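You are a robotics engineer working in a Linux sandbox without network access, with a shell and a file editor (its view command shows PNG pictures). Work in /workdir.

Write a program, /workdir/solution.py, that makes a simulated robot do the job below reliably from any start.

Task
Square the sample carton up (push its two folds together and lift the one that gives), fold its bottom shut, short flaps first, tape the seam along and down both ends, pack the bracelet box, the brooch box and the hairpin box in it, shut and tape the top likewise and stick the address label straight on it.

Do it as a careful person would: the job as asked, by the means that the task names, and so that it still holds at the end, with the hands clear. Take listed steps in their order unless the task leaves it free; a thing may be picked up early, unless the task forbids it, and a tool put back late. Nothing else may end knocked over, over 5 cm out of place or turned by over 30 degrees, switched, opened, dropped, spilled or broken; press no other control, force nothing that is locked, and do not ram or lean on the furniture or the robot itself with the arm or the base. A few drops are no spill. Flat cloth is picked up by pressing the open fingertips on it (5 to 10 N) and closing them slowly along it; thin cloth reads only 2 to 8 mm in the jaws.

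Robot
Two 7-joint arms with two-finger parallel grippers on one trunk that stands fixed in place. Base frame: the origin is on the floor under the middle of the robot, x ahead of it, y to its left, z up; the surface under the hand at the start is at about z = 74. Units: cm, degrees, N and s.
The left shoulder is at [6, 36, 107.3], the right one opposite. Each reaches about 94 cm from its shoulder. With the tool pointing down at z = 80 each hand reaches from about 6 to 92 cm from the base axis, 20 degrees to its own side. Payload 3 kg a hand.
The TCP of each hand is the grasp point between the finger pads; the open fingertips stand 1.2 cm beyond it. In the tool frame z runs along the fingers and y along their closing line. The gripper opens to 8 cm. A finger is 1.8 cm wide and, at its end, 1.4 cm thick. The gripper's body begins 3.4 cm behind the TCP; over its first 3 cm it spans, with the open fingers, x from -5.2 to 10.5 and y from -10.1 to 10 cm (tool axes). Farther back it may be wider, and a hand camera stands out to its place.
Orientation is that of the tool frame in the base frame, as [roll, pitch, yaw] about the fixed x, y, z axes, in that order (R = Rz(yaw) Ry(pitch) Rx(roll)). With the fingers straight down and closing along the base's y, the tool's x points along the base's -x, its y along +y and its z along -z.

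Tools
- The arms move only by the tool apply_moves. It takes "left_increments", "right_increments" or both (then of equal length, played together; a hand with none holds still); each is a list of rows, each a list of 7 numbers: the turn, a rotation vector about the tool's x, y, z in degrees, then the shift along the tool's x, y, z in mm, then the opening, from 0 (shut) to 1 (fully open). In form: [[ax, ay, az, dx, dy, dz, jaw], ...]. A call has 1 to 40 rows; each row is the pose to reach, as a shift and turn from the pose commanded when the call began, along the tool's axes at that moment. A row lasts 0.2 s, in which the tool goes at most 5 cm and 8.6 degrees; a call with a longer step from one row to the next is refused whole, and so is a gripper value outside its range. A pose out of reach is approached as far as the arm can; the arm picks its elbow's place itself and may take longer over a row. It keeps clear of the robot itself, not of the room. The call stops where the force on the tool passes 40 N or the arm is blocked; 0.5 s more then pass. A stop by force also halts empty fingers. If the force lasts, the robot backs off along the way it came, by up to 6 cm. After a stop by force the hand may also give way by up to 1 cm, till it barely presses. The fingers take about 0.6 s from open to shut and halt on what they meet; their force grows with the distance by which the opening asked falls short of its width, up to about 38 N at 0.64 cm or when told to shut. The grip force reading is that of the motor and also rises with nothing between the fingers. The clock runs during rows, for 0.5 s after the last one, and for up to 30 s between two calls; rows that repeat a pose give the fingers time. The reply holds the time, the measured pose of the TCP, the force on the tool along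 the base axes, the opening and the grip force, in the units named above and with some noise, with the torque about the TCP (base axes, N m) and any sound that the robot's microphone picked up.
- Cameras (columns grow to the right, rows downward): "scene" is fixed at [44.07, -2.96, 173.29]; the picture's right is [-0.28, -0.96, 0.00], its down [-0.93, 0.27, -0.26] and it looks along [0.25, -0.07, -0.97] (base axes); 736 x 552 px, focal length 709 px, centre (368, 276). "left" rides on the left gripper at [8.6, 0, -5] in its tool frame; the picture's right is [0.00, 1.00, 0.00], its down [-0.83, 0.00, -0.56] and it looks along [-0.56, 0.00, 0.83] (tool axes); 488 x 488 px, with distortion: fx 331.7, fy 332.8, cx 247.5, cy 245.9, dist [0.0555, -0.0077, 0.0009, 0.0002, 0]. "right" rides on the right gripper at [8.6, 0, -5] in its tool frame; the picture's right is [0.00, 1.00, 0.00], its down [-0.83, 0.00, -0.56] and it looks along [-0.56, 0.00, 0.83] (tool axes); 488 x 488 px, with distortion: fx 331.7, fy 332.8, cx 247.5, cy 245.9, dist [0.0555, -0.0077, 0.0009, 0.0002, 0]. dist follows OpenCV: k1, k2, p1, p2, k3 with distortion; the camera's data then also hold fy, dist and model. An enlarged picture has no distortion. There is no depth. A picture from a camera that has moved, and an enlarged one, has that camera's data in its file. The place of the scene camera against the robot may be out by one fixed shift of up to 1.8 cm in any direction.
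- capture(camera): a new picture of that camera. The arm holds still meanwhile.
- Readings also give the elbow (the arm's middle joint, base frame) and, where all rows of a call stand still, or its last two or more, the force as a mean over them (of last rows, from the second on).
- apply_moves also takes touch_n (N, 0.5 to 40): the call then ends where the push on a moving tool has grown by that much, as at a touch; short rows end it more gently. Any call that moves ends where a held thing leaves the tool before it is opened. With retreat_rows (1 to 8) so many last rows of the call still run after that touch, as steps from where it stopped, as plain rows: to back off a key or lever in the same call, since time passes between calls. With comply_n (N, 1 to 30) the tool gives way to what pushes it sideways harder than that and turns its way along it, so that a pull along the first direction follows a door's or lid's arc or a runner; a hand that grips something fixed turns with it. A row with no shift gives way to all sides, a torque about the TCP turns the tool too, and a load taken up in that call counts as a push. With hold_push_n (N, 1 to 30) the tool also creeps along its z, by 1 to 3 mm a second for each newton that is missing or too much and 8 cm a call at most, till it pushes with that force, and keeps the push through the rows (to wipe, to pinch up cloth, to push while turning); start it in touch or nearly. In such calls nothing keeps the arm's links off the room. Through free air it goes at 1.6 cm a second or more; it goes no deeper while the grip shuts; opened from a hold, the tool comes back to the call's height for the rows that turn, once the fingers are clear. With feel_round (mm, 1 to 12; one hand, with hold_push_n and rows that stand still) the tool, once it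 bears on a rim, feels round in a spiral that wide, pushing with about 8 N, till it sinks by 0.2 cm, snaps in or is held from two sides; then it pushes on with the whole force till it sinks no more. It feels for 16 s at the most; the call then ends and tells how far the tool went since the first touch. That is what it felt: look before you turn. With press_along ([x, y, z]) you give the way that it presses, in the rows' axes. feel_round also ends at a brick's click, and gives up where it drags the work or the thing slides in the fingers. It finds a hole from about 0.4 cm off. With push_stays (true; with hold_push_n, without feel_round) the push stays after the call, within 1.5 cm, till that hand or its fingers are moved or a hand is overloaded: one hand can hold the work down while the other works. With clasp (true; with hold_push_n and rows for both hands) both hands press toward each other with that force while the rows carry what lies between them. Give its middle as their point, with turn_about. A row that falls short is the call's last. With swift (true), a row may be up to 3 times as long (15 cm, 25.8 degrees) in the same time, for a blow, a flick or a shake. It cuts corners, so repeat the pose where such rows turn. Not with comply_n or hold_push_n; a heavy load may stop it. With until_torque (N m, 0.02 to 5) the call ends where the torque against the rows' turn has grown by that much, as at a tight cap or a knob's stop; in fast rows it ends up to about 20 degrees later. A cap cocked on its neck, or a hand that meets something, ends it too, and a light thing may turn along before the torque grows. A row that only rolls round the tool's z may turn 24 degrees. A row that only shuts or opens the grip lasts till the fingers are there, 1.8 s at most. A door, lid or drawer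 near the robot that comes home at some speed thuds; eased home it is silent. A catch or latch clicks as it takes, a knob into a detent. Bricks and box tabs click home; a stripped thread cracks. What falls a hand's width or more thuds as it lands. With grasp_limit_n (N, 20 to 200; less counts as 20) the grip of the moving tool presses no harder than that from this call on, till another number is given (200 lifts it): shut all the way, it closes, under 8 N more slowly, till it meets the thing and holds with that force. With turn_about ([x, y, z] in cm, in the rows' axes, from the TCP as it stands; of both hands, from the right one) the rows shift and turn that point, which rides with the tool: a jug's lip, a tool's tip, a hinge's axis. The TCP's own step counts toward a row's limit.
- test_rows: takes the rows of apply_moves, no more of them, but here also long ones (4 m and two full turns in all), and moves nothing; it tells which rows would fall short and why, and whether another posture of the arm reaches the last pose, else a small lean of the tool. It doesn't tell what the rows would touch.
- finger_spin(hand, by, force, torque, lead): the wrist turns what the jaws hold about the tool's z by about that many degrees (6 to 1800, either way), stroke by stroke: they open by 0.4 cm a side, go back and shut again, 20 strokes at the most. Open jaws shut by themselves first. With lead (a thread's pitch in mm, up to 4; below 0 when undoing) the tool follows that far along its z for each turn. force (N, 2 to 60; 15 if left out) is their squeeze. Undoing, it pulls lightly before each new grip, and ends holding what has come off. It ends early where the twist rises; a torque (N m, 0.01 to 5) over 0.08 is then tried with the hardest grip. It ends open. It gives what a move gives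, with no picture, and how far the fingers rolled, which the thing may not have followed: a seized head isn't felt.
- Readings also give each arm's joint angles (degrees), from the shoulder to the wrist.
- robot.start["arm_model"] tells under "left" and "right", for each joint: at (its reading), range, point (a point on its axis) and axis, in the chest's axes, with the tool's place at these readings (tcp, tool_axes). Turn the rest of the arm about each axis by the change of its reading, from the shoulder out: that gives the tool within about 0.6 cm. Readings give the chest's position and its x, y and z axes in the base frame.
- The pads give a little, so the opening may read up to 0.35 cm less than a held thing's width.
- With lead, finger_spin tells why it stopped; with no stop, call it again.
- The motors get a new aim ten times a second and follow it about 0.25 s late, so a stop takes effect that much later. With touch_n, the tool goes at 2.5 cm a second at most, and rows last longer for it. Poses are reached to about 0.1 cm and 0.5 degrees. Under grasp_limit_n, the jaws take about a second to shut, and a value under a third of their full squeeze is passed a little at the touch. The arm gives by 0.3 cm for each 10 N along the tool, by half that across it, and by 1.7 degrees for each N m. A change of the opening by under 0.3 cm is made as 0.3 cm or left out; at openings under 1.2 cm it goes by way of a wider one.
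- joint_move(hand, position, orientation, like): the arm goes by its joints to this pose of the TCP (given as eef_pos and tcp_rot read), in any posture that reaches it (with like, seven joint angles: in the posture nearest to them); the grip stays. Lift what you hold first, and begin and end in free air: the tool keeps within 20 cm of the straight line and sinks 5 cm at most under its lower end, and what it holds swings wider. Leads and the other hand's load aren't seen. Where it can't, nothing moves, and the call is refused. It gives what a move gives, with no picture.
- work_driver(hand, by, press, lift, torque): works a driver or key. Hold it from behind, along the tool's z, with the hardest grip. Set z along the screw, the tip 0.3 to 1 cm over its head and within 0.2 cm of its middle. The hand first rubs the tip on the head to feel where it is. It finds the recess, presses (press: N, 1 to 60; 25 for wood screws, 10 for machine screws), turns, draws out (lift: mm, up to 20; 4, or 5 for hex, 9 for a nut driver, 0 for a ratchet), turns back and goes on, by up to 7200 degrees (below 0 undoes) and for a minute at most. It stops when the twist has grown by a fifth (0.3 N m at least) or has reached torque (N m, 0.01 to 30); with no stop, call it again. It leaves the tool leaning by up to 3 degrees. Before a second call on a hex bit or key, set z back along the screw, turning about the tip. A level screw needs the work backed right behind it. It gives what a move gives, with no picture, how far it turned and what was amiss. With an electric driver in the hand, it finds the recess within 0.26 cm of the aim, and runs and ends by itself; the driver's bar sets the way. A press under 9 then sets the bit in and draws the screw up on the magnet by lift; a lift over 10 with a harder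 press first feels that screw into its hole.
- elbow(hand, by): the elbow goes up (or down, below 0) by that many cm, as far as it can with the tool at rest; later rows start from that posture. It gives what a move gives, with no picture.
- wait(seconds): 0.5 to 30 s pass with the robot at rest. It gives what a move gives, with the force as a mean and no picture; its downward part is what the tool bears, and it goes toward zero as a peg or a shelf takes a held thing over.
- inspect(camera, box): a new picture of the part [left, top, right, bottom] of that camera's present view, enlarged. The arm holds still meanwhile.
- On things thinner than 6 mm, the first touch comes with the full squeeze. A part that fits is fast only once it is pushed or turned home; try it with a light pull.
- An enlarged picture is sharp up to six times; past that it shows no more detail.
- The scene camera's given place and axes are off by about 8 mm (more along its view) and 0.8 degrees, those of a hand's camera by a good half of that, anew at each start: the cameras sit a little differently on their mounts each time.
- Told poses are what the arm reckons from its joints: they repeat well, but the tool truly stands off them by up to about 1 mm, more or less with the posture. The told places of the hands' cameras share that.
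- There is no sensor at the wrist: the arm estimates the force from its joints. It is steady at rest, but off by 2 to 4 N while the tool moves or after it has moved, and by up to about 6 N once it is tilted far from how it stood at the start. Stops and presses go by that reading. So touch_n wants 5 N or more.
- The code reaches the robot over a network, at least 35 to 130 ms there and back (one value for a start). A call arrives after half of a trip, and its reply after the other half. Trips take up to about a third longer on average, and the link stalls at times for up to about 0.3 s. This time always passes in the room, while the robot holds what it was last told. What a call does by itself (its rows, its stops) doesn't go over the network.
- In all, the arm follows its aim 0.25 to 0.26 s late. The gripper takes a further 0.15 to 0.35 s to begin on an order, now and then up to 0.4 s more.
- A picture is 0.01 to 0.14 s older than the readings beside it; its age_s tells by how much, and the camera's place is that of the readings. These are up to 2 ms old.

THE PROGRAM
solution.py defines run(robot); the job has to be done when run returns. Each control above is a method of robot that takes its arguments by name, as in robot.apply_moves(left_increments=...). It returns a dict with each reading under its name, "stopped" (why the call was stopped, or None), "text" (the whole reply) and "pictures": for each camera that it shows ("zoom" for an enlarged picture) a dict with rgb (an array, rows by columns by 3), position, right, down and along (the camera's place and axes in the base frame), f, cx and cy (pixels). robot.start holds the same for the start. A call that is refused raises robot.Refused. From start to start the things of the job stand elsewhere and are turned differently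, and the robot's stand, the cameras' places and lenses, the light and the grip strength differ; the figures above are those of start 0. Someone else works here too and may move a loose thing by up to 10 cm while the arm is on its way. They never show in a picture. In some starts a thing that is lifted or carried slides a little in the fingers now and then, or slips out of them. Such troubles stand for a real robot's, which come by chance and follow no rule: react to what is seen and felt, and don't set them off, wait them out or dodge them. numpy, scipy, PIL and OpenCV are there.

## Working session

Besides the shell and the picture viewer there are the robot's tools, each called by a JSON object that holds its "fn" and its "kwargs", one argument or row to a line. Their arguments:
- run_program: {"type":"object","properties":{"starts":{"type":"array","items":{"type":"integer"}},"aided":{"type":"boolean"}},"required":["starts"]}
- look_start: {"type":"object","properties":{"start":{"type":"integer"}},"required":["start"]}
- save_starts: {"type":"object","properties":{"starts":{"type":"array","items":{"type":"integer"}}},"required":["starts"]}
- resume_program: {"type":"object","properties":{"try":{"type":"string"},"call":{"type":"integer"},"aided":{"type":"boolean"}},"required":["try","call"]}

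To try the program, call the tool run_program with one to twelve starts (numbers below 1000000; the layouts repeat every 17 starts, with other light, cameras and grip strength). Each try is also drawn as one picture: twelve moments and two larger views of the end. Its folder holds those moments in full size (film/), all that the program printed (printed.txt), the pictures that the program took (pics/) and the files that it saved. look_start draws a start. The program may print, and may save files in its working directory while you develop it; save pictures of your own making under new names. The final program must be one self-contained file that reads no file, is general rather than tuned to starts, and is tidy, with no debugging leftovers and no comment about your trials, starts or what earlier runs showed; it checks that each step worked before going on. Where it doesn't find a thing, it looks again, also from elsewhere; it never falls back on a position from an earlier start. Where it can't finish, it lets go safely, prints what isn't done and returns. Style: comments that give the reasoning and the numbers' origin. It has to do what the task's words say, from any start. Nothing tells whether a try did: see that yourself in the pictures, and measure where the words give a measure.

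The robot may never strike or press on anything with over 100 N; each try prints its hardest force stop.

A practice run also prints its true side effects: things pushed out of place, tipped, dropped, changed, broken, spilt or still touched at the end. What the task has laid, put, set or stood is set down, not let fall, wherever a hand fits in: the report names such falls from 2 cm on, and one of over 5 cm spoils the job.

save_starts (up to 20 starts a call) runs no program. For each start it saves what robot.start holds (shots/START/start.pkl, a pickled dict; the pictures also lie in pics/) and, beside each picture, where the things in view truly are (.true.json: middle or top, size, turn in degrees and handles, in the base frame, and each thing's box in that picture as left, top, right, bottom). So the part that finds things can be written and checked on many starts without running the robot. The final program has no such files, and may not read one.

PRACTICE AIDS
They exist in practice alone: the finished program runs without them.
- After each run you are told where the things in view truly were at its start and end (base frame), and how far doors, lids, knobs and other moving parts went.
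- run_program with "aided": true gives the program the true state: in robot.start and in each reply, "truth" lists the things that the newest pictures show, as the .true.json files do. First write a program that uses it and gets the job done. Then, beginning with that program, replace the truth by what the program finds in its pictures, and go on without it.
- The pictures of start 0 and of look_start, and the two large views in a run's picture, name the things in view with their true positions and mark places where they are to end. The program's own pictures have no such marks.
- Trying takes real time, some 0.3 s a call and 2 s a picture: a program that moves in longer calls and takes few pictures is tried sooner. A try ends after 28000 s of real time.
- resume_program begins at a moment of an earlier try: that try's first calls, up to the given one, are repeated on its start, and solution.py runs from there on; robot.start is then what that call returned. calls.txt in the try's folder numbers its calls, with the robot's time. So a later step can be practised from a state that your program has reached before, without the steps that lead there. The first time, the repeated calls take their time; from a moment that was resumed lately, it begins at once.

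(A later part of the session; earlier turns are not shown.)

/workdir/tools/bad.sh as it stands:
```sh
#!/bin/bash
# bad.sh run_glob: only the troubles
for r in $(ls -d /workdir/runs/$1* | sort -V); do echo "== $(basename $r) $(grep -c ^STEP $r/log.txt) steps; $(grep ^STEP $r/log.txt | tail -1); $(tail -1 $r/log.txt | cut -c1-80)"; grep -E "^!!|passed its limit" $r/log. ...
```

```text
truly, at the end (base frame, cm): sample carton middle [54.5, -12.7, 79.0], turned -58.0 degrees; address label middle [51.3, -14.9, 84.0], turned -148.0 degrees; sample carton right top flap middle [52.0, -23.4, 83.2], turned to 93.9 degrees (shut 90.0, open 0.0); sample carton back top flap middle [45.1, -19.4, 83.8], turned to 90.3 degrees (shut 90.0, open 0.0); sample carton right wall middle [54.1, -26.6, 79.0], turned to 87.4 degrees (shut 90.0, open 0.0); sample carton back wall middle [41.8, -21.5, 79.0], turned to 92.6 degrees (shut 90.0, open 0.0); sample carton front top flap middle [51.2, -14.8, 83.8], turned to 90.5 degrees (shut 90.0, open 0.0); sample carton left top flap middle [44.3, -10.8, 83.0], turned to 96.7 degrees (shut 90.0, open 0.0)
truly, parts that move: sample carton left bottom flap turns from 90 (shut) to 0 (open) degrees: 0 at the start, 0 to 148.4 on the way, 89.7 at the end; sample carton front bottom flap turns from 90 (shut) to 0 (open) degrees: 0 at the start, -0.4 to 90.5 on the way, 90 at the end; sample carton back bottom flap turns from 90 (shut) to 0 (open) degrees: 0 at the start, -6.4 to 90.6 on the way, 90 at the end; sample carton right bottom flap turns from 90 (shut) to 0 (open) degrees: -0 at the start, -0.1 to 158.9 on the way, 89.9 at the end; sample carton left wall turns from 90 (shut) to 0 (open) degrees: 2 at the start, 2 to 107.3 on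 the way, 87.4 at the end; sample carton back wall turns from 90 (shut) to 0 (open) degrees: 178 at the start, 72.7 to 178 on the way, 92.6 at the end; sample carton right wall turns from 90 (shut) to 0 (open) degrees: 2 at the start, 2 to 107.3 on the way, 87.4 at the end; sample carton right top flap turns from 90 (shut) to 0 (open) degrees: -0 at the start, -0 to 154.4 on the way, 93.9 at the end

start 123: the program ran to its end; ended at 981 s after 456 calls; force stops 0; side effects: none; picture: runs/104_start123/film.png
truly, at the start (base frame, cm): sample carton middle [66.5, -14.0, 74.2], turned -93.0 degrees; bracelet box middle [68.0, 6.8, 75.6], turned 150.0 degrees; sample carton inside top [62.3, -13.8, 81.8], turned -93.0 degrees; brooch box middle [51.8, 11.8, 75.8], turned -61.0 degrees; hairpin box middle [51.0, 26.4, 75.5], turned 151.0 degrees; address label middle [78.5, 17.6, 81.5], turned -98.0 degrees; sample carton back bottom flap middle [57.1, -28.5, 75.1], turned to 0.0 degrees (shut 90.0, open 0.0); sample carton back wall middle [65.7, -29.0, 75.1], turned to 178.0 degrees (shut 90.0, open 0.0); sample carton front bottom flap middle [57.9, -13.5, 74.2], turned to 0.0 degrees (shut 90.0, open 0.0); sample carton back top flap middle [74.3, -29.5, 75.1], turned to 0.0 degrees (shut 90.0, open 0.0); sample carton left bottom flap middle [58.5, -10.1, 74.8], turned to 0.0 degrees (shut 90.0, open 0.0); sample carton left wall middle [66.7, -10.5, 74.8], turned to 2.0 degrees (shut 90.0, open 0.0); sample carton front top flap middle [75.2, -14.5, 74.2], turned to 0.0 degrees (shut 90.0, open 0.0); sample carton left top flap middle [75.0, -11.0, 74.8], turned to 0.0 degrees (shut 90.0, open 0.0); label feeder middle [81.0,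 17.2, 77.7], turned -98.0 degrees; blue tape gun middle [68.7, -51.2, 76.9], turned 13.0 degrees
truly, at the end (base frame, cm): sample carton middle [57.3, -9.3, 79.0], turned -63.0 degrees; bracelet box middle [39.9, 36.0, 75.6], turned 90.0 degrees; sample carton inside top [50.4, -12.7, 74.8], turned -63.0 degrees; brooch box middle [68.0, 38.0, 75.8], turned -90.0 degrees; hairpin box middle [51.0, 26.4, 75.5], turned 151.0 degrees; address label middle [78.5, 17.6, 81.5], turned -98.0 degrees; sample carton right top flap middle [55.6, -22.9, 87.2], turned to 1.4 degrees (shut 90.0, open 0.0); sample carton back top flap middle [42.8, -17.3, 87.4], turned to -18.2 degrees (shut 90.0, open 0.0); blue tape gun middle [55.0, -56.0, 76.9], turned -16.0 degrees; sample carton right wall middle [55.6, -23.0, 79.0], turned to 87.4 degrees (shut 90.0, open 0.0); sample carton back wall middle [43.9, -16.8, 79.0], turned to 92.6 degrees (shut 90.0, open 0.0); sample carton right bottom flap middle [53.8, -19.7, 75.0], turned to 96.6 degrees (shut 90.0, open 0.0); sample carton front top flap middle [58.4, -8.7, 87.4], turned to -19.0 degrees (shut 90.0, open 0.0)
truly, parts that move: sample carton back bottom flap turns from 90 (shut) to 0 (open) degrees: 0 at the start, -7.4 to 90.6 on the way, 90.4 at the end; sample carton back wall turns from 90 (shut) to 0 (open) degrees: 178 at the start, 72.5 to 178 on the way, 92.6 at the end; sample carton front bottom flap turns from 90 (shut) to 0 (open) degrees: 0 at the start, -0.3 to 90.4 on the way, 90.2 at the end; sample carton back top flap turns from 90 (shut) to 0 (open) degrees: 0 at the start, -38.3 to 2 on the way, -18.2 at the end; sample carton left bottom flap turns from 90 (shut) to 0 (open) degrees: 0 at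 the start, 0 to 144.9 on the way, 91.5 at the end; sample carton left wall turns from 90 (shut) to 0 (open) degrees: 2 at the start, 2 to 107.5 on the way, 87.4 at the end; sample carton front top flap turns from 90 (shut) to 0 (open) degrees: 0 at the start, -42.2 to 1.9 on the way, -19 at the end; sample carton left top flap turns from 90 (shut) to 0 (open) degrees: 0 at the start, -0.9 to 6.9 on the way, 1.4 at the end
Setback: the left camera could not be calibrated on the table
Setback: stopped in row 18 (right hand): the held thing left the tool; the commanded pose is now the measured one
Setback: the left hand fell short of its pose

start 124: the program ran to its end; ended at 964 s after 417 calls; force stops 0; side effects: none; picture: runs/104_start124/film.png
truly, at the start (base frame, cm): bracelet box middle [71.6, 7.7, 75.6], turned -147.0 degrees; sample carton inside top [58.5, -19.2, 81.8], turned -71.0 degrees; brooch box middle [57.3, 6.3, 75.8], turned -18.0 degrees; hairpin box middle [60.4, 27.7, 75.5], turned -96.0 degrees; address label middle [82.8, 13.3, 81.5], turned -93.0 degrees; sample carton back bottom flap middle [59.3, -34.8, 75.1], turned to 0.0 degrees (shut 90.0, open 0.0); sample carton back wall middle [67.4, -32.0, 75.1], turned to 178.0 degrees (shut 90.0, open 0.0); sample carton front bottom flap middle [54.3, -20.7, 74.2], turned to 0.0 degrees (shut 90.0, open 0.0); sample carton left bottom flap middle [53.5, -17.2, 74.8], turned to 0.0 degrees (shut 90.0, open 0.0); sample carton left wall middle [61.3, -14.5, 74.8], turned to 2.0 degrees (shut 90.0, open 0.0); blue tape gun middle [65.3, -52.8, 76.9], turned -8.0 degrees; sample carton back top flap middle [75.6, -29.1, 75.1], turned to 0.0 degrees (shut 90.0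, open 0.0); sample carton front top flap middle [70.6, -15.0, 74.2], turned to 0.0 degrees (shut 90.0, open 0.0); label feeder middle [85.4, 13.2, 77.7], turned -93.0 degrees; sample carton left top flap middle [69.1, -11.8, 74.8], turned to 0.0 degrees (shut 90.0, open 0.0)
truly, at the end (base frame, cm): sample carton middle [61.8, -7.9, 79.0], turned -58.0 degrees; address label middle [58.5, -10.0, 84.0], turned -148.0 degrees; sample carton right top flap middle [59.3, -18.6, 83.1], turned to 94.2 degrees (shut 90.0, open 0.0); blue tape gun middle [65.3, -52.7, 76.9], turned -8.0 degrees; sample carton back top flap middle [52.4, -14.6, 83.8], turned to 90.3 degrees (shut 90.0, open 0.0); sample carton right wall middle [61.5, -21.7, 79.0], turned to 87.4 degrees (shut 90.0, open 0.0); sample carton back wall middle [49.2, -16.7, 79.0], turned to 92.6 degrees (shut 90.0, open 0.0); sample carton front top flap middle [58.6, -9.9, 83.8], turned to 90.5 degrees (shut 90.0, open 0.0)
truly, parts that move: sample carton back bottom flap turns from 90 (shut) to 0 (open) degrees: 0 at the start, -7.2 to 90.8 on the way, 90 at the end; sample carton back wall turns from 90 (shut) to 0 (open) degrees: 178 at the start, 72.8 to 178 on the way, 92.6 at the end; sample carton front bottom flap turns from 90 (shut) to 0 (open) degrees: 0 at the start, -0.4 to 90.8 on the way, 90 at the end; sample carton left bottom flap turns from 90 (shut) to 0 (open) degrees: 0 at the start, 0 to 148 on the way, 89.7 at the end; sample carton left wall turns from 90 (shut) to 0 (open) degrees: 2 at the start, 2 to 107.2 on the way, 87.4 at the end; sample carton back top flap turns from 90 (shut) to 0 (open) degrees: 0 at the start, -145.3 to 90.4 on the way, 90.3 at the end; sample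 carton front top flap turns from 90 (shut) to 0 (open) degrees: 0 at the start, -141.9 to 90.5 on the way, 90.5 at the end; sample carton left top flap turns from 90 (shut) to 0 (open) degrees: 0 at the start, -1 to 159.9 on the way, 97.1 at the end

start 125: the program ran to its end; ended at 987 s after 436 calls; force stops 0; side effects: none; picture: runs/104_start125/film.png
truly, at the start (base frame, cm): sample carton middle [71.0, -31.8, 74.2], turned -112.0 degrees; bracelet box middle [60.3, -10.1, 75.6], turned -139.0 degrees; sample carton inside top [67.1, -30.3, 81.8], turned -112.0 degrees; brooch box middle [48.7, -9.7, 75.8], turned -76.0 degrees; hairpin box middle [56.6, 13.1, 75.5], turned -44.0 degrees; address label middle [85.1, -3.0, 81.5], turned -95.0 degrees; sample carton back bottom flap middle [57.5, -42.6, 75.1], turned to 0.0 degrees (shut 90.0, open 0.0); sample carton right bottom flap middle [56.6, -46.0, 74.4], turned to -0.0 degrees (shut 90.0, open 0.0); sample carton back wall middle [65.5, -45.8, 75.1], turned to 178.0 degrees (shut 90.0, open 0.0); sample carton right wall middle [64.2, -49.1, 74.4], turned to 2.0 degrees (shut 90.0, open 0.0); sample carton front bottom flap middle [63.0, -28.7, 74.2], turned to 0.0 degrees (shut 90.0, open 0.0); sample carton back top flap middle [73.6, -48.9, 75.1], turned to 0.0 degrees (shut 90.0, open 0.0); sample carton left bottom flap middle [64.6, -25.5, 74.8], turned to 0.0 degrees (shut 90.0, open 0.0); sample carton right top flap middle [71.9, -52.1, 74.4], turned to -0.0 degrees (shut 90.0, open 0.0); sample carton left wall middle [72.3, -28.6, 74.8], turned to 2.0 degrees (shut 90.0, open 0.0); sample carton front top flap middle [79.1, -35.0, 74.2], turned to 0.0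 degrees (shut 90.0, open 0.0)
truly, at the end (base frame, cm): sample carton middle [55.1, -12.5, 79.0], turned -59.0 degrees; address label middle [51.6, -14.5, 84.0], turned -149.0 degrees; sample carton right top flap middle [52.3, -23.1, 83.0], turned to 96.6 degrees (shut 90.0, open 0.0); sample carton back top flap middle [45.5, -18.9, 83.8], turned to 90.4 degrees (shut 90.0, open 0.0); sample carton right wall middle [54.3, -26.3, 79.0], turned to 87.4 degrees (shut 90.0, open 0.0); sample carton back wall middle [42.2, -20.9, 79.0], turned to 92.6 degrees (shut 90.0, open 0.0); sample carton front top flap middle [51.8, -14.4, 83.8], turned to 90.5 degrees (shut 90.0, open 0.0); sample carton left top flap middle [45.0, -10.2, 82.8], turned to 98.9 degrees (shut 90.0, open 0.0)
truly, parts that move: sample carton back bottom flap turns from 90 (shut) to 0 (open) degrees: 0 at the start, -6.7 to 90.5 on the way, 90 at the end; sample carton right bottom flap turns from 90 (shut) to 0 (open) degrees: -0 at the start, -0 to 160.7 on the way, 89.7 at the end; sample carton back wall turns from 90 (shut) to 0 (open) degrees: 178 at the start, 72.9 to 178 on the way, 92.6 at the end; sample carton right wall turns from 90 (shut) to 0 (open) degrees: 2 at the start, 2 to 107.1 on the way, 87.4 at the end; sample carton front bottom flap turns from 90 (shut) to 0 (open) degrees: 0 at the start, -0.4 to 90.4 on the way, 90 at the end; sample carton back top flap turns from 90 (shut) to 0 (open) degrees: 0 at the start, -145.7 to 90.5 on the way, 90.4 at the end; sample carton left bottom flap turns from 90 (shut) to 0 (open) degrees: 0 at the start, 0 to 148.7 on the way, 89.7 at the end; sample carton right top flap turns from 90 (shut) to 0 (open) degrees: -0 at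 the start, -0 to 158.1 on the way, 96.6 at the end

start 126: the program ran to its end; ended at 1274 s after 531 calls; force stops 1, the hardest at 48 N; side effects: sample carton left top is still touched; sample carton right top is still touched; picture: runs/104_start126/film.png
truly, at the start (base frame, cm): bracelet box middle [76.1, 2.2, 75.6], turned -4.0 degrees; sample carton inside top [72.1, -25.5, 81.8], turned -102.0 degrees; brooch box middle [81.3, 18.9, 75.8], turned 95.0 degrees; hairpin box middle [53.8, -6.1, 75.5], turned -114.0 degrees; address label middle [89.1, 1.3, 81.5], turned -115.0 degrees; sample carton back bottom flap middle [64.5, -39.2, 75.1], turned to 0.0 degrees (shut 90.0, open 0.0); sample carton front bottom flap middle [67.7, -24.6, 74.2], turned to 0.0 degrees (shut 90.0, open 0.0); sample carton left bottom flap middle [68.9, -21.2, 74.8], turned to 0.0 degrees (shut 90.0, open 0.0); sample carton back wall middle [72.9, -41.1, 75.1], turned to 178.0 degrees (shut 90.0, open 0.0); sample carton left wall middle [76.9, -23.0, 74.8], turned to 2.0 degrees (shut 90.0, open 0.0); label feeder middle [91.5, 0.2, 77.7], turned -115.0 degrees; sample carton back top flap middle [81.4, -42.9, 75.1], turned to 0.0 degrees (shut 90.0, open 0.0); sample carton front top flap middle [84.6, -28.3, 74.2], turned to 0.0 degrees (shut 90.0, open 0.0); sample carton left top flap middle [85.0, -24.8, 74.8], turned to 0.0 degrees (shut 90.0, open 0.0); blue tape gun middle [73.5, -59.8, 76.9], turned 5.0 degrees
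truly, at the end (base frame, cm): sample carton middle [64.0, -12.0, 79.0], turned -58.0 degrees; bracelet box middle [55.5, -15.0, 79.5], turned -65.0 degrees; brooch box middle [55.8, -18.3, 76.3], turned -139.0 degrees; hairpin box middle [59.2, -13.7, 76.1], turned 42.0 degrees; address label middle [89.1, 1.3, 81.5], turned -115.0 degrees; sample carton right wall middle [63.6, -25.9, 79.0], turned to 87.5 degrees (shut 90.0, open 0.0); sample carton right top flap middle [62.1, -23.6, 80.7], turned to 134.6 degrees (shut 90.0, open 0.0); sample carton left wall middle [51.6, -7.0, 79.0], turned to 87.5 degrees (shut 90.0, open 0.0); sample carton left top flap middle [53.7, -10.0, 82.3], turned to 107.6 degrees (shut 90.0, open 0.0); sample carton right bottom flap middle [61.5, -22.7, 74.5], turned to 89.8 degrees (shut 90.0, open 0.0); sample carton back wall middle [51.3, -20.8, 79.0], turned to 92.5 degrees (shut 90.0, open 0.0); sample carton back bottom flap middle [54.6, -18.8, 74.2], turned to 90.0 degrees (shut 90.0, open 0.0); sample carton front bottom flap middle [60.7, -14.1, 74.2], turned to 90.1 degrees (shut 90.0, open 0.0); sample carton front top flap middle [66.1, -10.7, 86.6], turned to -41.8 degrees (shut 90.0, open 0.0); sample carton back top flap middle [49.4, -22.0, 86.9], turned to -35.9 degrees (shut 90.0, open 0.0); blue tape gun middle [73.8, -59.7, 76.9], turned 5.0 degrees
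truly, parts that move: sample carton back bottom flap turns from 90 (shut) to 0 (open) degrees: 0 at the start, -6.9 to 90.7 on the way, 90 at the end; sample carton front bottom flap turns from 90 (shut) to 0 (open) degrees: 0 at the start, -0.3 to 90.6 on the way, 90.1 at the end; sample carton left bottom flap turns from 90 (shut) to 0 (open) degrees: 0 at the start, 0 to 146.3 on the way, 89.8 at the end; sample carton back wall turns from 90 (shut) to 0 (open) degrees: 178 at the start, 72.2 to 178 on the way, 92.5 at the end; sample carton left wall turns from 90 (shut) to 0 (open) degrees: 2 at the start, 2 to 107.8 on the way, 87.5 at the end; sample carton back top flap turns from 90 (shut) to 0 (open) degrees: 0 at the start, -145.6 to 3.2 on the way, -35.9 at the end; sample carton front top flap turns from 90 (shut) to 0 (open) degrees: 0 at the start, -141.6 to 2.1 on the way, -41.8 at the end; sample carton left top flap turns from 90 (shut) to 0 (open) degrees: 0 at the start, -1 to 152.9 on the way, 107.6 at the end
Setback: stopped in row 24 (left hand): the force on the tool passed its limit at 48 N (the readings are from after the stop); the commanded pose is now the measured one
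Setback: the left hand fell short of its pose
Setback: the left hand fell short of its pose
Setback: the left hand fell short of its pose
Setback: the left hand fell short of its pose
Setback: the left hand fell short of its pose
Setback: the left hand fell short of its pose

start 127: the program ran to its end; ended at 1018 s after 451 calls; force stops 0; side effects: none; picture: runs/104_start127/film.png
truly, at the start (base frame, cm): sample carton middle [57.3, -29.7, 74.2], turned -55.0 degrees; bracelet box middle [47.2, -10.7, 75.6], turned 102.0 degrees; sample carton inside top [53.8, -32.2, 81.8], turned -55.0 degrees; brooch box middle [65.1, 2.0, 75.8], turned 123.0 degrees; hairpin box middle [50.5, -0.1, 75.5], turned 126.0 degrees; address label middle [77.3, 0.6, 81.5], turned -115.0 degrees; sample carton back bottom flap middle [58.7, -47.0, 75.1], turned to 0.0 degrees (shut 90.0, open 0.0); sample carton front bottom flap middle [50.2, -34.7, 74.2], turned to 0.0 degrees (shut 90.0, open 0.0); sample carton left bottom flap middle [48.5, -31.6, 74.8], turned to 0.0 degrees (shut 90.0, open 0.0); sample carton back wall middle [65.8, -42.1, 75.1], turned to 178.0 degrees (shut 90.0, open 0.0); label feeder middle [79.7, -0.4, 77.7], turned -115.0 degrees; sample carton left wall middle [55.3, -26.9, 74.8], turned to 2.0 degrees (shut 90.0, open 0.0); blue tape gun middle [57.5, -73.8, 76.9], turned 6.0 degrees; sample carton back top flap middle [72.9, -37.1, 75.1], turned to 0.0 degrees (shut 90.0, open 0.0); sample carton front top flap middle [64.3, -24.8, 74.2], turned to 0.0 degrees (shut 90.0, open 0.0); sample carton left top flap middle [62.0, -22.2, 74.8], turned to 0.0 degrees (shut 90.0, open 0.0)
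truly, at the end (base frame, cm): sample carton middle [62.5, -9.9, 79.0], turned -58.0 degrees; address label middle [59.4, -11.7, 84.0], turned -148.0 degrees; sample carton right top flap middle [59.9, -20.6, 83.1], turned to 95.5 degrees (shut 90.0, open 0.0); sample carton back top flap middle [53.0, -16.5, 83.8], turned to 90.4 degrees (shut 90.0, open 0.0); sample carton back wall middle [49.8, -18.5, 79.0], turned to 92.6 degrees (shut 90.0, open 0.0); sample carton right wall middle [62.0, -23.7, 79.0], turned to 87.4 degrees (shut 90.0, open 0.0); sample carton front top flap middle [59.3, -11.9, 83.8], turned to 90.4 degrees (shut 90.0, open 0.0); blue tape gun middle [57.6, -73.6, 76.9], turned 6.0 degrees; sample carton back bottom flap middle [53.0, -16.5, 74.2], turned to 90.0 degrees (shut 90.0, open 0.0)
truly, parts that move: sample carton back bottom flap turns from 90 (shut) to 0 (open) degrees: 0 at the start, -6.9 to 90.5 on the way, 90 at the end; sample carton front bottom flap turns from 90 (shut) to 0 (open) degrees: 0 at the start, -0.3 to 90.4 on the way, 90 at the end; sample carton left bottom flap turns from 90 (shut) to 0 (open) degrees: 0 at the start, 0 to 146.3 on the way, 89.7 at the end; sample carton back wall turns from 90 (shut) to 0 (open) degrees: 178 at the start, 72.3 to 178 on the way, 92.6 at the end; sample carton left wall turns from 90 (shut) to 0 (open) degrees: 2 at the start, 2 to 107.7 on the way, 87.4 at the end; sample carton back top flap turns from 90 (shut) to 0 (open) degrees: 0 at the start, -145.8 to 90.5 on the way, 90.4 at the end; sample carton front top flap turns from 90 (shut) to 0 (open) degrees: 0 at the start, -142.3 to 90.4 on the way, 90.4 at the end; sample carton left top flap turns from 90 (shut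) to 0 (open) degrees: 0 at the start, -0.9 to 154.7 on the way, 94 at the end

start 128: the program ran to its end; ended at 1026 s after 482 calls; force stops 0; side effects: none; picture: runs/104_start128/film.png
truly, at the start (base frame, cm): bracelet box middle [67.8, -0.3, 75.6], turned -85.0 degrees; sample carton inside top [72.3, -15.2, 81.8], turned -159.0 degrees; brooch box middle [64.7, 12.2, 75.8], turned 116.0 degrees; hairpin box middle [65.9, 22.2, 75.5], turned -113.0 degrees; address label middle [91.0, 11.4, 81.5], turned -78.0 degrees; sample carton back bottom flap middle [56.7, -16.4, 75.1], turned to 0.0 degrees (shut 90.0, open 0.0); sample carton right bottom flap middle [53.6, -18.1, 74.4], turned to -0.0 degrees (shut 90.0, open 0.0); sample carton back wall middle [59.8, -24.5, 75.1], turned to 178.0 degrees (shut 90.0, open 0.0); sample carton right wall middle [56.5, -25.8, 74.4], turned to 2.0 degrees (shut 90.0, open 0.0); sample carton back top flap middle [62.9, -32.5, 75.1], turned to 0.0 degrees (shut 90.0, open 0.0); sample carton right top flap middle [59.5, -33.4, 74.4], turned to -0.0 degrees (shut 90.0, open 0.0); sample carton front bottom flap middle [70.7, -11.0, 74.2], turned to 0.0 degrees (shut 90.0, open 0.0); sample carton left bottom flap middle [74.1, -10.2, 74.8], turned to 0.0 degrees (shut 90.0, open 0.0); sample carton left wall middle [77.1, -17.8, 74.8], turned to 2.0 degrees (shut 90.0, open 0.0); sample carton front top flap middle [76.9, -27.2, 74.2], turned to 0.0 degrees (shut 90.0, open 0.0); sample carton left top flap middle [80.0, -25.5, 74.8], turned to 0.0 degrees (shut 90.0, open 0.0)
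truly, at the end (base frame, cm): sample carton middle [56.8, -13.6, 79.0], turned -63.0 degrees; bracelet box middle [46.4, -13.9, 79.5], turned -51.0 degrees; brooch box middle [46.0, -19.8, 76.3], turned 28.0 degrees; hairpin box middle [48.3, -13.8, 76.2], turned -153.0 degrees; address label middle [91.0, 11.4, 81.5], turned -78.0 degrees; sample carton back top flap middle [44.0, -20.8, 87.6], turned to 10.2 degrees (shut 90.0, open 0.0); sample carton right top flap middle [53.3, -24.1, 82.9], turned to 98.4 degrees (shut 90.0, open 0.0); sample carton right wall middle [55.2, -27.4, 79.0], turned to 87.4 degrees (shut 90.0, open 0.0); sample carton back wall middle [43.4, -21.1, 79.0], turned to 92.6 degrees (shut 90.0, open 0.0); sample carton right bottom flap middle [53.3, -24.0, 74.6], turned to 89.9 degrees (shut 90.0, open 0.0); sample carton front top flap middle [59.2, -12.5, 86.6], turned to -43.1 degrees (shut 90.0, open 0.0); sample carton left top flap middle [46.9, -10.7, 83.2], turned to 92.7 degrees (shut 90.0, open 0.0); sample carton back bottom flap middle [46.8, -19.4, 74.2], turned to 90.1 degrees (shut 90.0, open 0.0)
truly, parts that move: sample carton back bottom flap turns from 90 (shut) to 0 (open) degrees: 0 at the start, -6.6 to 90.6 on the way, 90.1 at the end; sample carton right bottom flap turns from 90 (shut) to 0 (open) degrees: -0 at the start, -0 to 166.4 on the way, 89.9 at the end; sample carton back wall turns from 90 (shut) to 0 (open) degrees: 178 at the start, 72.4 to 178 on the way, 92.6 at the end; sample carton right wall turns from 90 (shut) to 0 (open) degrees: 2 at the start, 2 to 107.6 on the way, 87.4 at the end; sample carton back top flap turns from 90 (shut) to 0 (open) degrees: 0 at the start, -145.5 to 30.6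 on the way, 10.2 at the end; sample carton right top flap turns from 90 (shut) to 0 (open) degrees: -0 at the start, -0 to 161.2 on the way, 98.4 at the end; sample carton front bottom flap turns from 90 (shut) to 0 (open) degrees: 0 at the start, -0.3 to 90.4 on the way, 90.1 at the end; sample carton left bottom flap turns from 90 (shut) to 0 (open) degrees: 0 at the start, 0 to 144.1 on the way, 89.8 at the end
Setback: the carton is not to be seen

start 129: the program ran to its end; ended at 1035 s after 446 calls; force stops 0; side effects: none; picture: runs/104_start129/film.png
truly, at the start (base frame, cm): sample carton middle [64.6, -25.4, 74.2], turned -94.0 degrees; bracelet box middle [73.5, -1.5, 75.6], turned -75.0 degrees; sample carton inside top [60.4, -25.1, 81.8], turned -94.0 degrees; brooch box middle [65.2, 13.9, 75.8], turned -99.0 degrees; hairpin box middle [51.2, -7.2, 75.5], turned 92.0 degrees; address label middle [84.9, 8.6, 81.5], turned -89.0 degrees; sample carton back bottom flap middle [55.0, -39.7, 75.1], turned to 0.0 degrees (shut 90.0, open 0.0); sample carton front bottom flap middle [56.0, -24.8, 74.2], turned to 0.0 degrees (shut 90.0, open 0.0); sample carton left bottom flap middle [56.6, -21.3, 74.8], turned to 0.0 degrees (shut 90.0, open 0.0); sample carton back wall middle [63.6, -40.3, 75.1], turned to 178.0 degrees (shut 90.0, open 0.0); sample carton left wall middle [64.8, -21.9, 74.8], turned to 2.0 degrees (shut 90.0, open 0.0); sample carton back top flap middle [72.2, -40.9, 75.1], turned to 0.0 degrees (shut 90.0, open 0.0); sample carton front top flap middle [73.2, -25.9, 74.2], turned to 0.0 degrees (shut 90.0, open 0.0); sample carton left top flap middle [73.1, -22.4, 74.8], turned to 0.0 degrees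 (shut 90.0, open 0.0); blue tape gun middle [61.2, -59.4, 76.9], turned 14.0 degrees
truly, at the end (base frame, cm): sample carton middle [59.9, -12.0, 79.0], turned -60.0 degrees; address label middle [56.7, -13.9, 84.0], turned -150.0 degrees; sample carton right top flap middle [57.0, -22.6, 83.1], turned to 95.0 degrees (shut 90.0, open 0.0); sample carton back top flap middle [50.3, -18.3, 83.8], turned to 90.4 degrees (shut 90.0, open 0.0); sample carton right wall middle [59.1, -25.8, 79.0], turned to 87.4 degrees (shut 90.0, open 0.0); sample carton back wall middle [47.0, -20.2, 79.0], turned to 92.6 degrees (shut 90.0, open 0.0); blue tape gun middle [61.6, -59.3, 76.9], turned 15.0 degrees; sample carton front top flap middle [56.6, -13.9, 83.8], turned to 90.5 degrees (shut 90.0, open 0.0); sample carton left top flap middle [49.9, -9.6, 83.0], turned to 96.9 degrees (shut 90.0, open 0.0)
truly, parts that move: sample carton back bottom flap turns from 90 (shut) to 0 (open) degrees: 0 at the start, -7.8 to 90.7 on the way, 90 at the end; sample carton front bottom flap turns from 90 (shut) to 0 (open) degrees: 0 at the start, -0.4 to 90.6 on the way, 90 at the end; sample carton left bottom flap turns from 90 (shut) to 0 (open) degrees: 0 at the start, 0 to 145.5 on the way, 89.7 at the end; sample carton back wall turns from 90 (shut) to 0 (open) degrees: 178 at the start, 72.6 to 178 on the way, 92.6 at the end; sample carton left wall turns from 90 (shut) to 0 (open) degrees: 2 at the start, 2 to 107.4 on the way, 87.4 at the end; sample carton back top flap turns from 90 (shut) to 0 (open) degrees: 0 at the start, -146.1 to 90.5 on the way, 90.4 at the end; sample carton front top flap turns from 90 (shut) to 0 (open) degrees: 0 at the start, -143.2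 to 90.5 on the way, 90.5 at the end; sample carton left top flap turns from 90 (shut) to 0 (open) degrees: 0 at the start, -0.9 to 158.9 on the way, 96.9 at the end
Setback: the bracelet box is not to be seen

start 130: the program ran to its end; ended at 1267 s after 546 calls; force stops 0; side effects: none; picture: runs/104_start130/film.png
truly, at the start (base frame, cm): sample carton middle [76.6, -21.5, 74.2], turned -99.0 degrees; bracelet box middle [74.1, -0.4, 75.6], turned -32.0 degrees; sample carton inside top [72.4, -20.9, 81.8], turned -99.0 degrees; brooch box middle [62.7, -3.1, 75.8], turned 94.0 degrees; hairpin box middle [73.9, 14.4, 75.5], turned -169.0 degrees; address label middle [88.4, 9.3, 81.5], turned -98.0 degrees; sample carton back bottom flap middle [65.8, -35.1, 75.1], turned to 0.0 degrees (shut 90.0, open 0.0); sample carton front bottom flap middle [68.0, -20.2, 74.2], turned to 0.0 degrees (shut 90.0, open 0.0); sample carton right bottom flap middle [65.6, -38.6, 74.4], turned to -0.0 degrees (shut 90.0, open 0.0); sample carton left bottom flap middle [69.0, -16.8, 74.8], turned to 0.0 degrees (shut 90.0, open 0.0); label feeder middle [91.0, 8.9, 77.7], turned -98.0 degrees; sample carton back wall middle [74.3, -36.4, 75.1], turned to 178.0 degrees (shut 90.0, open 0.0); sample carton left wall middle [77.1, -18.1, 74.8], turned to 2.0 degrees (shut 90.0, open 0.0)
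truly, at the end (base frame, cm): sample carton middle [61.8, -9.7, 79.0], turned -56.0 degrees; address label middle [58.8, -11.9, 84.0], turned -146.0 degrees; sample carton right top flap middle [59.5, -20.4, 83.2], turned to 93.4 degrees (shut 90.0, open 0.0); sample carton back top flap middle [52.5, -16.6, 83.8], turned to 90.3 degrees (shut 90.0, open 0.0); sample carton back wall middle [49.4, -18.8, 79.0], turned to 92.6 degrees (shut 90.0, open 0.0); sample carton right wall middle [61.8, -23.5, 79.0], turned to 87.4 degrees (shut 90.0, open 0.0); sample carton front top flap middle [58.6, -11.8, 83.8], turned to 90.5 degrees (shut 90.0, open 0.0)
truly, parts that move: sample carton back bottom flap turns from 90 (shut) to 0 (open) degrees: 0 at the start, -6.8 to 90.6 on the way, 90 at the end; sample carton front bottom flap turns from 90 (shut) to 0 (open) degrees: 0 at the start, -0.5 to 90.5 on the way, 90 at the end; sample carton right bottom flap turns from 90 (shut) to 0 (open) degrees: -0 at the start, -0.2 to 159.7 on the way, 89.7 at the end; sample carton left bottom flap turns from 90 (shut) to 0 (open) degrees: 0 at the start, 0 to 146.1 on the way, 89.7 at the end; sample carton back wall turns from 90 (shut) to 0 (open) degrees: 178 at the start, 73.2 to 178 on the way, 92.6 at the end; sample carton left wall turns from 90 (shut) to 0 (open) degrees: 2 at the start, 2 to 106.8 on the way, 87.4 at the end; sample carton right wall turns from 90 (shut) to 0 (open) degrees: 2 at the start, 2 to 106.8 on the way, 87.4 at the end; sample carton right top flap turns from 90 (shut) to 0 (open) degrees: -0 at the start, -0 to 153.1 on the way, 93.4 at the end
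Setback: stopped in row 4 (left hand): the held thing left the tool; the commanded pose is now the measured one
Setback: stopped in row 7 (left hand): the held thing left the tool; the commanded pose is now the measured one
Setback: stopped in row 11 (right hand): the held thing left the tool; the commanded pose is now the measured one
```

```bash
cd /workdir; tools/bad.sh 104 200 8
```

```text
== 104_start119 18 steps; STEP 17 stick_label call 370; DONE 408 []
== 104_start120 20 steps; STEP 19 stick_label call 461; DONE 499 []
!! unseen the bracelet box is not to be seen e0.35 c0.23 #35
!! SETBACK #35 the bracelet box is not to be seen clear_workplace:1217 take_box:1298
== 104_start121 19 steps; STEP 18 stick_label call 405; DONE 443 []
!! gun slide -0.22 e0.58 27.0 true [4.74 0.00 0.01] 26.2 roller err [-0.3 0.0 -0.3]
== 104_start122 20 steps; STEP 19 stick_label call 412; DONE 450 []
== 104_start123 22 steps; STEP 21 slide_carton call 454; DONE 456 ['packing the bracelet box', 'packing the brooch box', 'packing the hai
!! SETBACK #14 the left camera could not be calibrated on the table take_stock:1094 calibrate:832
!! SETBACK #218 stopped in row 18 (right hand): the held thing left the tool; the commanded pose is now the measured one tape_seam:1867 lay_gun:1707
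!! SETBACK #270 the left hand fell short of its pose spread_long_flaps:1593 move:231
== 104_start124 18 steps; STEP 17 stick_label call 379; DONE 417 []
== 104_start125 19 steps; STEP 18 stick_label call 397; DONE 435 []
!! gun slide -0.03 e0.57 27.7 true [4.93 0.00 0.14] 26.8 roller err [-0.3 0.0 -0.3]
!! brooch [37.8 6.8] -13 err[-0.1 0.5] -10.1 e0.37 c0.28 
== 104_start126 22 steps; STEP 21 crease_short_flaps call 526; HALT 530
#322 a L[62.5 -10.2 89.1] F[4 1 1] w8.0 R[49.6 -24.5 88.2] F[-2 -2 -2] w8.0 in row 24 (left hand): the force on the tool passed its limit at 48 N (the readings are from after the
!! SETBACK #322 stopped in row 24 (left hand): the force on the tool passed its limit at 48 N (the readings are from after the stop); the commanded pose is  tape_seam:1812 shut_long_flaps:1622
!! carton upr [60.4 -14.4] h-149.3 sk89 l14 r-34 n-94 f16 err[3.7 3.2] -88.3 e0.21 c0.00 true 92 92 96 -36 -42
!! SETBACK #356 the left hand fell short of its pose crease_short_flaps:1565 follow:1559
!! SETBACK #391 the left hand fell short of its pose crease_short_flaps:1565 follow:1559
!! carton upr [51.6 -13.3] h-144.6 sk86 l94 r25 n96 f-90 err[-3.3 -3.8] -85.6 e0.17 c0.00 true 92 93 97 -36 -42
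!! SETBACK #425 the left hand fell short of its pose crease_short_flaps:1565 follow:1559
!! carton upr [57.6 -10.2] h-147.3 sk89 l12 r-33 n-4 f-90 err[-3.6 3.0] -88.3 e0.17 c0.00 true 92 93 97 -36 -42
== 104_start127 19 steps; STEP 18 stick_label call 412; DONE 450 []
!! bracelet [48.0 -2.5] 9 err[-0.1 1.5] 0.1 e0.35 c0.38 
== 104_start128 26 steps; STEP 25 slide_carton call 480; DONE 482 ['shutting and taping the top', 'sticking the label on']
!! unseen the carton is not to be seen e0.15 c0.00 #299
!! SETBACK #299 the carton is not to be seen tape_seam:1812 shut_long_flaps:1634
== 104_start129 19 steps; STEP 18 stick_label call 408; DONE 446 []
!! unseen the bracelet box is not to be seen e0.50 c0.25 #272
!! SETBACK #272 the bracelet box is not to be seen pack:1340 take_box:1298
== 104_start130 21 steps; STEP 20 stick_label call 507; DONE 545 []
!! SETBACK #23 stopped in row 4 (left hand): the held thing left the tool; the commanded pose is now the measured one clear_workplace:1220 set_box:1314
!! SETBACK #78 stopped in row 7 (left hand): the held thing left the tool; the commanded pose is now the measured one clear_workplace:1220 set_box:1314
!! SETBACK #406 stopped in row 11 (right hand): the held thing left the tool; the commanded pose is now the measured one tape_seam:1835 carry_gun:1701
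```

```bash
cd /workdir && st(){ awk -v a=$2 -v b=$3 '/^STEP/{s=$2} s>=a && s<=b' runs/$1/log.txt | cut -c1-${4:-170}; }; st 104_start123 10 10 | head -30; st 104_start123 11 12 | grep -v "^#[0-9]* [jc]" | head -34
```

```text
STEP 10 spread_long_flaps call 266
#267 j R[49.9 -13.5 107.0] F[1 -1 -2] w8.0 q[27 -19 0 148 4 26 -6] el140 
#268 j L[58.6 -8.4 107.0] F[-2 0 -1] w8.0 q[15 36 28 71 7 85 -112] el128 
#269 a L[58.6 -8.5 94.8] F[-1 -1 0] w8.0 R[50.0 -13.5 94.8] F[-0 0 -1] w8.0 
#270 a L[63.6 -5.6 89.3] F[-5 -3 5] w8.0 R[45.2 -16.3 89.6] F[4 4 4] w8.0  right hand out of reach, approached as far as the arm can: row 15 (row 15: the arm can't take t
!! SETBACK #270 the left hand fell short of its pose spread_long_flaps:1593 move:231
#271 a L[63.6 -5.6 89.3] F[-5 -3 5] w8.0 
#272 a L[64.9 -4.7 92.8] F[-0 -3 -0] w8.0 
#  moved sample carton [60.7 -6.8 79.0] y-60 (#271) -> [58.4 -8.3 79.0] y-60 t90
#273 a L[64.8 -4.7 109.8] F[0 -1 -0] w8.0 
#274 a R[45.0 -16.4 89.4] F[1 -1 -0] w8.0 
#275 a R[43.6 -17.2 93.1] F[1 0 -3] w8.0 
#276 a R[43.7 -17.3 109.9] F[0 2 -3] w8.0 
#277 j R[55.0 -41.0 122.0] F[0 0 -1] w8.0 q[-3 -12 -2 111 -0 82 -95] el140 
#278 j L[55.0 3.0 122.0] F[1 -2 1] w8.0 q[31 6 3 90 -0 85 -56] el138 
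#281 j R[50.0 -61.0 114.0] F[-0 0 -1] w8.0 q[-30 -10 0 119 0 71 70] el140 
#282 j L[50.0 23.0 114.0] F[2 -3 0] w8.0 q[-17 -21 30 127 11 71 108] el139 
#285 j R[68.0 -57.0 112.0] F[1 -0 -1] w8.0 q[-24 12 5 99 3 60 25] el137 
#286 j L[68.0 19.1 112.0] F[2 1 0] w8.0 q[25 10 -10 102 -1 59 62] el137 
#289 j R[50.0 -55.0 114.0] F[1 -1 -2] w8.0 q[-25 -22 -0 136 8 52 -29] el140 
#290 j L[50.0 16.9 114.0] F[1 -2 2] w8.0 q[25 -22 0 136 -8 52 30] el140 
#293 j R[60.0 -65.0 110.0] F[-1 -1 -1] w8.0 q[-28 10 -1 101 0 69 -118] el137 
#294 j L[60.0 27.0 110.0] F[2 -1 -1] w8.0 q[16 -1 -6 116 0 66 -80] el139 
#297 j R[66.0 -48.9 108.0] F[-0 -2 -1] w8.0 q[-18 11 6 103 -1 66 -166] el137 
#298 j L[66.1 11.0 108.0] F[2 0 2] w8.0 q[20 18 4 93 -1 69 -132] el135 
   true gun [45.5 -55.1 76.9] [0 0 -16] 
   gun [45.6 -55.1] [0 0 -16] err[0.1 0.0] 0.2 e0.55 c0.31 
   gun [45.6 -55.1 76.9] [0 0 -16] err[0.0 0.0] 0.2 e0.56 c0.31 s3572
   label [78.5 17.5] -8 err[0.0 -0.1] -0.1 e0.70 c0.71 
   carton upr [52.0 -12.6] h-60.0 sk93 l0 r2 n-21 f-20 err[0.2 0.0] -0.0 e0.41 c0.00 true 93 2 1 -18 -19
STEP 11 slide_carton call 304
   carton upr [52.0 -12.4] h-59.8 sk93 l0 r2 n-21 f-20 err[0.0 0.0] 0.2 e0.40 c0.00 
#311 a L[44.2 0.8 81.3] F[-2 -3 1] w8.0 R[59.7 -25.7 81.3] F[2 0 1] w8.0 
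#312 a L[45.7 -1.4 81.4] F[-6 7 0] w8.0 R[58.5 -23.6 81.5] F[8 -11 2] w8.0 
#313 a L[48.8 0.6 81.4] F[-6 7 -0] w8.0 R[61.5 -21.6 81.4] F[5 -10 2] w8.0 
#314 a L[47.1 3.2 81.4] F[1 -3 2] w8.0 R[63.0 -24.2 81.4] F[1 1 2] w8.0 
#315 a L[47.1 3.2 107.3] F[-1 -3 -2] w8.0 R[62.9 -24.3 107.3] F[1 -1 -1] w8.0 
   carton upr [51.4 -12.6] h-62.6 sk93 l0 r2 n-21 f-20 err[0.0 0.0] 0.4 e0.40 c0.00 
STEP 12 slide_carton call 319
   carton upr [51.5 -12.6] h-62.8 sk93 l0 r2 n-21 f-20 err[0.0 0.0] 0.2 e0.39 c0.00 
#326 a L[44.5 1.0 81.4] F[0 -2 1] w8.0 R[58.5 -26.2 81.4] F[2 0 2] w8.0 
#327 a L[45.7 -1.2 81.3] F[-5 8 1] w8.0 R[57.4 -24.1 81.5] F[6 -10 1] w8.0 
#328 a L[48.6 0.5 81.2] F[-6 5 1] w8.0 R[61.4 -21.6 81.5] F[6 -10 3] w8.0 
#329 a L[47.1 3.2 81.4] F[0 -2 2] w8.0 R[62.9 -24.2 81.4] F[-1 1 2] w8.0 
#330 a L[47.1 3.3 107.3] F[1 -2 -1] w8.0 R[63.0 -24.2 107.3] F[1 1 1] w8.0 
   carton upr [51.4 -12.6] h-62.8 sk93 l0 r2 n-21 f-20 err[0.0 0.0] 0.2 e0.40 c0.00 
```

```bash
cd /workdir && st(){ awk -v a=$2 -v b=$3 '/^STEP/{s=$2} s>=a && s<=b' runs/$1/log.txt | cut -c1-${4:-170}; }; grep "^#270" runs/104_start123/log.txt | cut -c90-400; st 104_start128 14 16 | grep -v "^#[0-9]* [jc]" | grep -vE "moved (br|ha)" | sed -n '11,42p'; echo; st 104_start126 14 15 | grep -v "^#[0-9]* [c]" | grep -B6 -A4 -m1 "passed its"; grep "carton upr" runs/104_start126/log.txt | tail -12 | head -5
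```

```text
 of reach, approached as far as the arm can: row 15 (row 15: the arm can't take that pose from this posture; short by 0.4 cm and 2.0 degrees)
!! SETBACK #299 the carton is not to be seen tape_seam:1812 shut_long_flaps:1634
#300 a L[55.1 -5.3 101.8] F[2 -1 -2] w5.5 
#301 a L[54.4 -4.2 105.6] F[2 -1 -4] w5.5 
#302 a L[54.4 -4.2 110.0] F[1 -0 -4] w5.5 
#303 a R[55.1 -20.7 85.2] F[0 3 8] w8.0 
#304 a R[53.0 -22.0 88.2] F[2 1 3] w8.0 
#  moved sample carton [54.6 -9.4 81.1] y-58 (#303) -> [55.2 -9.4 79.0] y-59 t90
#305 a R[53.0 -22.1 110.0] F[1 1 1] w8.0 
#308 a L[59.0 3.0 122.0] F[1 0 -3] w8.0 
   true gun [68.5 -55.3 76.9] [0 0 -3] 
   gun [68.6 -55.4] [0 0 -3] err[0.1 -0.1] 0.1 e0.61 c0.43 
   gun [68.6 -55.4 76.9] [0 0 -3] err[0.1 -0.1] 0.1 e0.65 c0.43 s3594
   label [91.1 11.4] 11 err[0.1 -0.1] -0.5 e0.73 c0.83 
   carton upr [48.9 -13.7] h-59.1 sk93 l93 r98 n9 f-43 err[0.1 0.1] -0.1 e0.47 c0.00 true 11 -43
   carton upr [48.9 -13.7] h-59.2 sk93 l93 r98 n9 f-43 err[0.1 0.1] -0.2 e0.47 c0.00 true 11 -43
STEP 15 slide_carton call 330
   carton upr [48.9 -13.7] h-59.2 sk93 l93 r98 n9 f-43 err[0.1 0.1] -0.2 e0.48 c0.00 
#337 a L[41.1 -0.5 81.3] F[1 -1 -2] w8.0 q[41 20 4 138 159 29 -172] el134 R[56.7 -26.8 81.4] F[1 1 1] w8.0 
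#338 a L[42.3 -2.7 81.2] F[-4 11 -2] w8.0 q[42 23 4 133 159 26 -171] el133 R[55.5 -24.8 81.4] F[6 -9 2] w8.0 
#339 a L[48.6 -3.5 81.2] F[-5 9 -2] w8.0 R[61.4 -25.7 81.5] F[4 -9 3] w8.0 
#  moved sample carton [55.0 -10.1 79.0] y-62 (#338) -> [57.0 -13.5 79.0] y-62 t90
#340 a L[47.1 -0.9 81.4] F[2 -1 -1] w8.0 R[62.9 -28.4 81.4] F[1 3 0] w8.0 
#341 a L[47.0 -0.9 107.2] F[2 1 -3] w8.0 R[62.9 -28.4 107.2] F[0 0 1] w8.0 
   carton upr [50.5 -17.3] h-62.8 sk93 l93 r98 n9 f-43 err[0.0 0.2] -0.8 e0.44 c0.00 
STEP 16 slide_carton call 345
   carton upr [50.5 -17.3] h-62.6 sk93 l93 r98 n9 f-43 err[0.0 0.1] -0.6 e0.47 c0.00 
#352 a L[43.5 -3.8 81.4] F[3 -0 -2] w8.0 R[57.6 -31.0 81.4] F[0 1 3] w8.0 
#353 a L[44.7 -5.9 81.2] F[-3 11 -2] w8.0 R[56.4 -28.8 81.5] F[5 -10 4] w8.0 
#354 a L[48.6 -3.5 81.3] F[-4 9 -1] w8.0 R[61.4 -25.8 81.5] F[4 -8 2] w8.0 
#355 a L[47.1 -0.9 81.4] F[4 -1 -3] w8.0 R[62.9 -28.3 81.4] F[1 1 2] w8.0 
#356 a L[47.1 -0.9 107.1] F[2 -1 -3] w8.0 R[63.0 -28.4 107.2] F[1 1 1] w8.0 
   carton upr [50.3 -17.4] h-63.3 sk93 l93 r98 n9 f-43 err[0.1 0.1] -0.3 e0.44 c0.00 

#316 j L[47.8 -4.2 104.0] F[-1 -2 3] w8.0 q[38 7 6 114 -1 59 -16] el138 
   carton upr [54.2 -15.3] h-60.8 sk93 l93 r96 n-75 f-73 err[0.1 0.0] 0.2 e0.49 c0.00 true 93 97
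STEP 15 tape_seam call 318
#319 j R[41.3 -28.8 101.7] F[1 1 0] w8.0 q[-5 -40 19 168 32 35 -42] el136 
#320 j L[67.4 -4.9 101.8] F[-0 -1 3] w8.0 q[19 50 19 52 3 89 -118] el122 
#321 a L[69.9 -6.6 83.5] F[-1 -0 1] w8.0 R[41.3 -28.8 83.2] F[0 -1 1] w8.0 
#322 a L[62.5 -10.2 89.1] F[4 1 1] w8.0 R[49.6 -24.5 88.2] F[-2 -2 -2] w8.0 in row 24 (left hand): the force on the tool passed its limit at 48 N (the readings are from a
#  moved sample carton [60.7 -11.2 79.0] y-61 (#321) -> [59.1 -7.4 83.0] y-58 t93
#  moved bracelet box [54.2 -15.3 79.8] y-60 (#321) -> [51.6 -11.0 83.2] y-58 t9
#  moved brooch box [52.8 -17.2 76.4] y-136 (#321) -> [51.3 -13.7 80.0] y-136 t9
#  moved hairpin box [56.5 -13.3 76.2] y39 (#321) -> [54.9 -9.6 80.0] y41 t7
   carton upr [55.9 -12.8] h-60.9 sk92 l93 r97 n-37 f-43 err[0.1 0.0] 0.1 e0.51 c0.00 true 92 92 96 -36 -42
!! carton upr [60.4 -14.4] h-149.3 sk89 l14 r-34 n-94 f16 err[3.7 3.2] -88.3 e0.21 c0.00 true 92 92 96 -36 -42
   carton upr [56.2 -13.4] h-60.1 sk92 l93 r97 n-37 f-42 err[-0.1 0.1] -0.1 e0.51 c0.00 true 92 93 97 -36 -42
   carton upr [56.2 -13.4] h-60.1 sk92 l93 r97 n-37 f-42 err[-0.1 0.1] -0.1 e0.51 c0.00 true 92 93 97 -36 -42
   carton upr [56.6 -14.1] h-59.4 sk92 l93 r97 n-37 f-43 err[0.0 0.0] -0.4 e0.51 c0.00 true 92 93 97 -36 -42
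```

```bash
cd /workdir
for r in 119 123 124 127 130; do awk '/^STEP/{s=$3} s=="spread_long_flaps"' runs/104_start$r/log.txt | grep -E "^#[0-9]+ (j R|a L.* R)" | head -4 | sed -E 's/ a L.* R\[/ a R[/' | cut -c1-110; done; grep -h "out of reach" runs/10[034]*/log.txt | cut -c1-50 | wc -l;  grep -c "out of reach" runs/10[034]*/log.txt | grep -v ":0"
```

```text
#215 j R[50.0 -16.0 107.0] F[1 1 1] w8.0 q[24 -21 0 149 5 26 -10] el140 
#217 a R[50.1 -16.0 94.7] F[1 -1 2] w8.0 
#218 a R[44.8 -18.9 81.6] F[-3 -2 3] w8.0 
#219 a R[44.6 -19.1 91.8] F[0 -1 0] w8.0 
#267 j R[49.9 -13.5 107.0] F[1 -1 -2] w8.0 q[27 -19 0 148 4 26 -6] el140 
#269 a R[50.0 -13.5 94.8] F[-0 0 -1] w8.0 
#270 a R[45.2 -16.3 89.6] F[4 4 4] w8.0  right hand out of reach, approached as far as the arm can: row 15 (ro
#277 j R[55.0 -41.0 122.0] F[0 0 -1] w8.0 q[-3 -12 -2 111 -0 82 -95] el140 
#226 j R[51.2 -15.5 107.0] F[0 -1 2] w8.0 q[25 -18 -0 147 5 26 -10] el140 
#227 a R[51.3 -15.5 94.8] F[-1 0 1] w8.0 
#228 a R[45.9 -18.5 81.6] F[-5 -4 2] w8.0 
#229 a R[45.8 -18.7 91.8] F[-1 -2 -1] w8.0 
#259 j R[51.4 -16.9 107.0] F[2 3 -3] w8.0 q[23 -19 -1 148 7 26 -12] el140 
#260 a R[51.4 -16.9 94.8] F[3 2 -3] w8.0 
#261 a R[46.1 -19.8 81.7] F[-3 2 3] w8.0 
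#262 a R[45.9 -19.9 92.0] F[1 2 -2] w8.0 
#293 j R[50.7 -17.5 107.0] F[2 1 -3] w8.0 q[22 -20 -0 149 8 26 -14] el140 
#294 a R[50.7 -17.4 94.8] F[1 2 -1] w8.0 
#295 a R[45.4 -20.5 81.6] F[-3 0 1] w8.0 
#296 a R[45.3 -20.6 91.8] F[-1 2 -2] w8.0 
2
runs/100_start105/log.txt:1
runs/104_start123/log.txt:1
```

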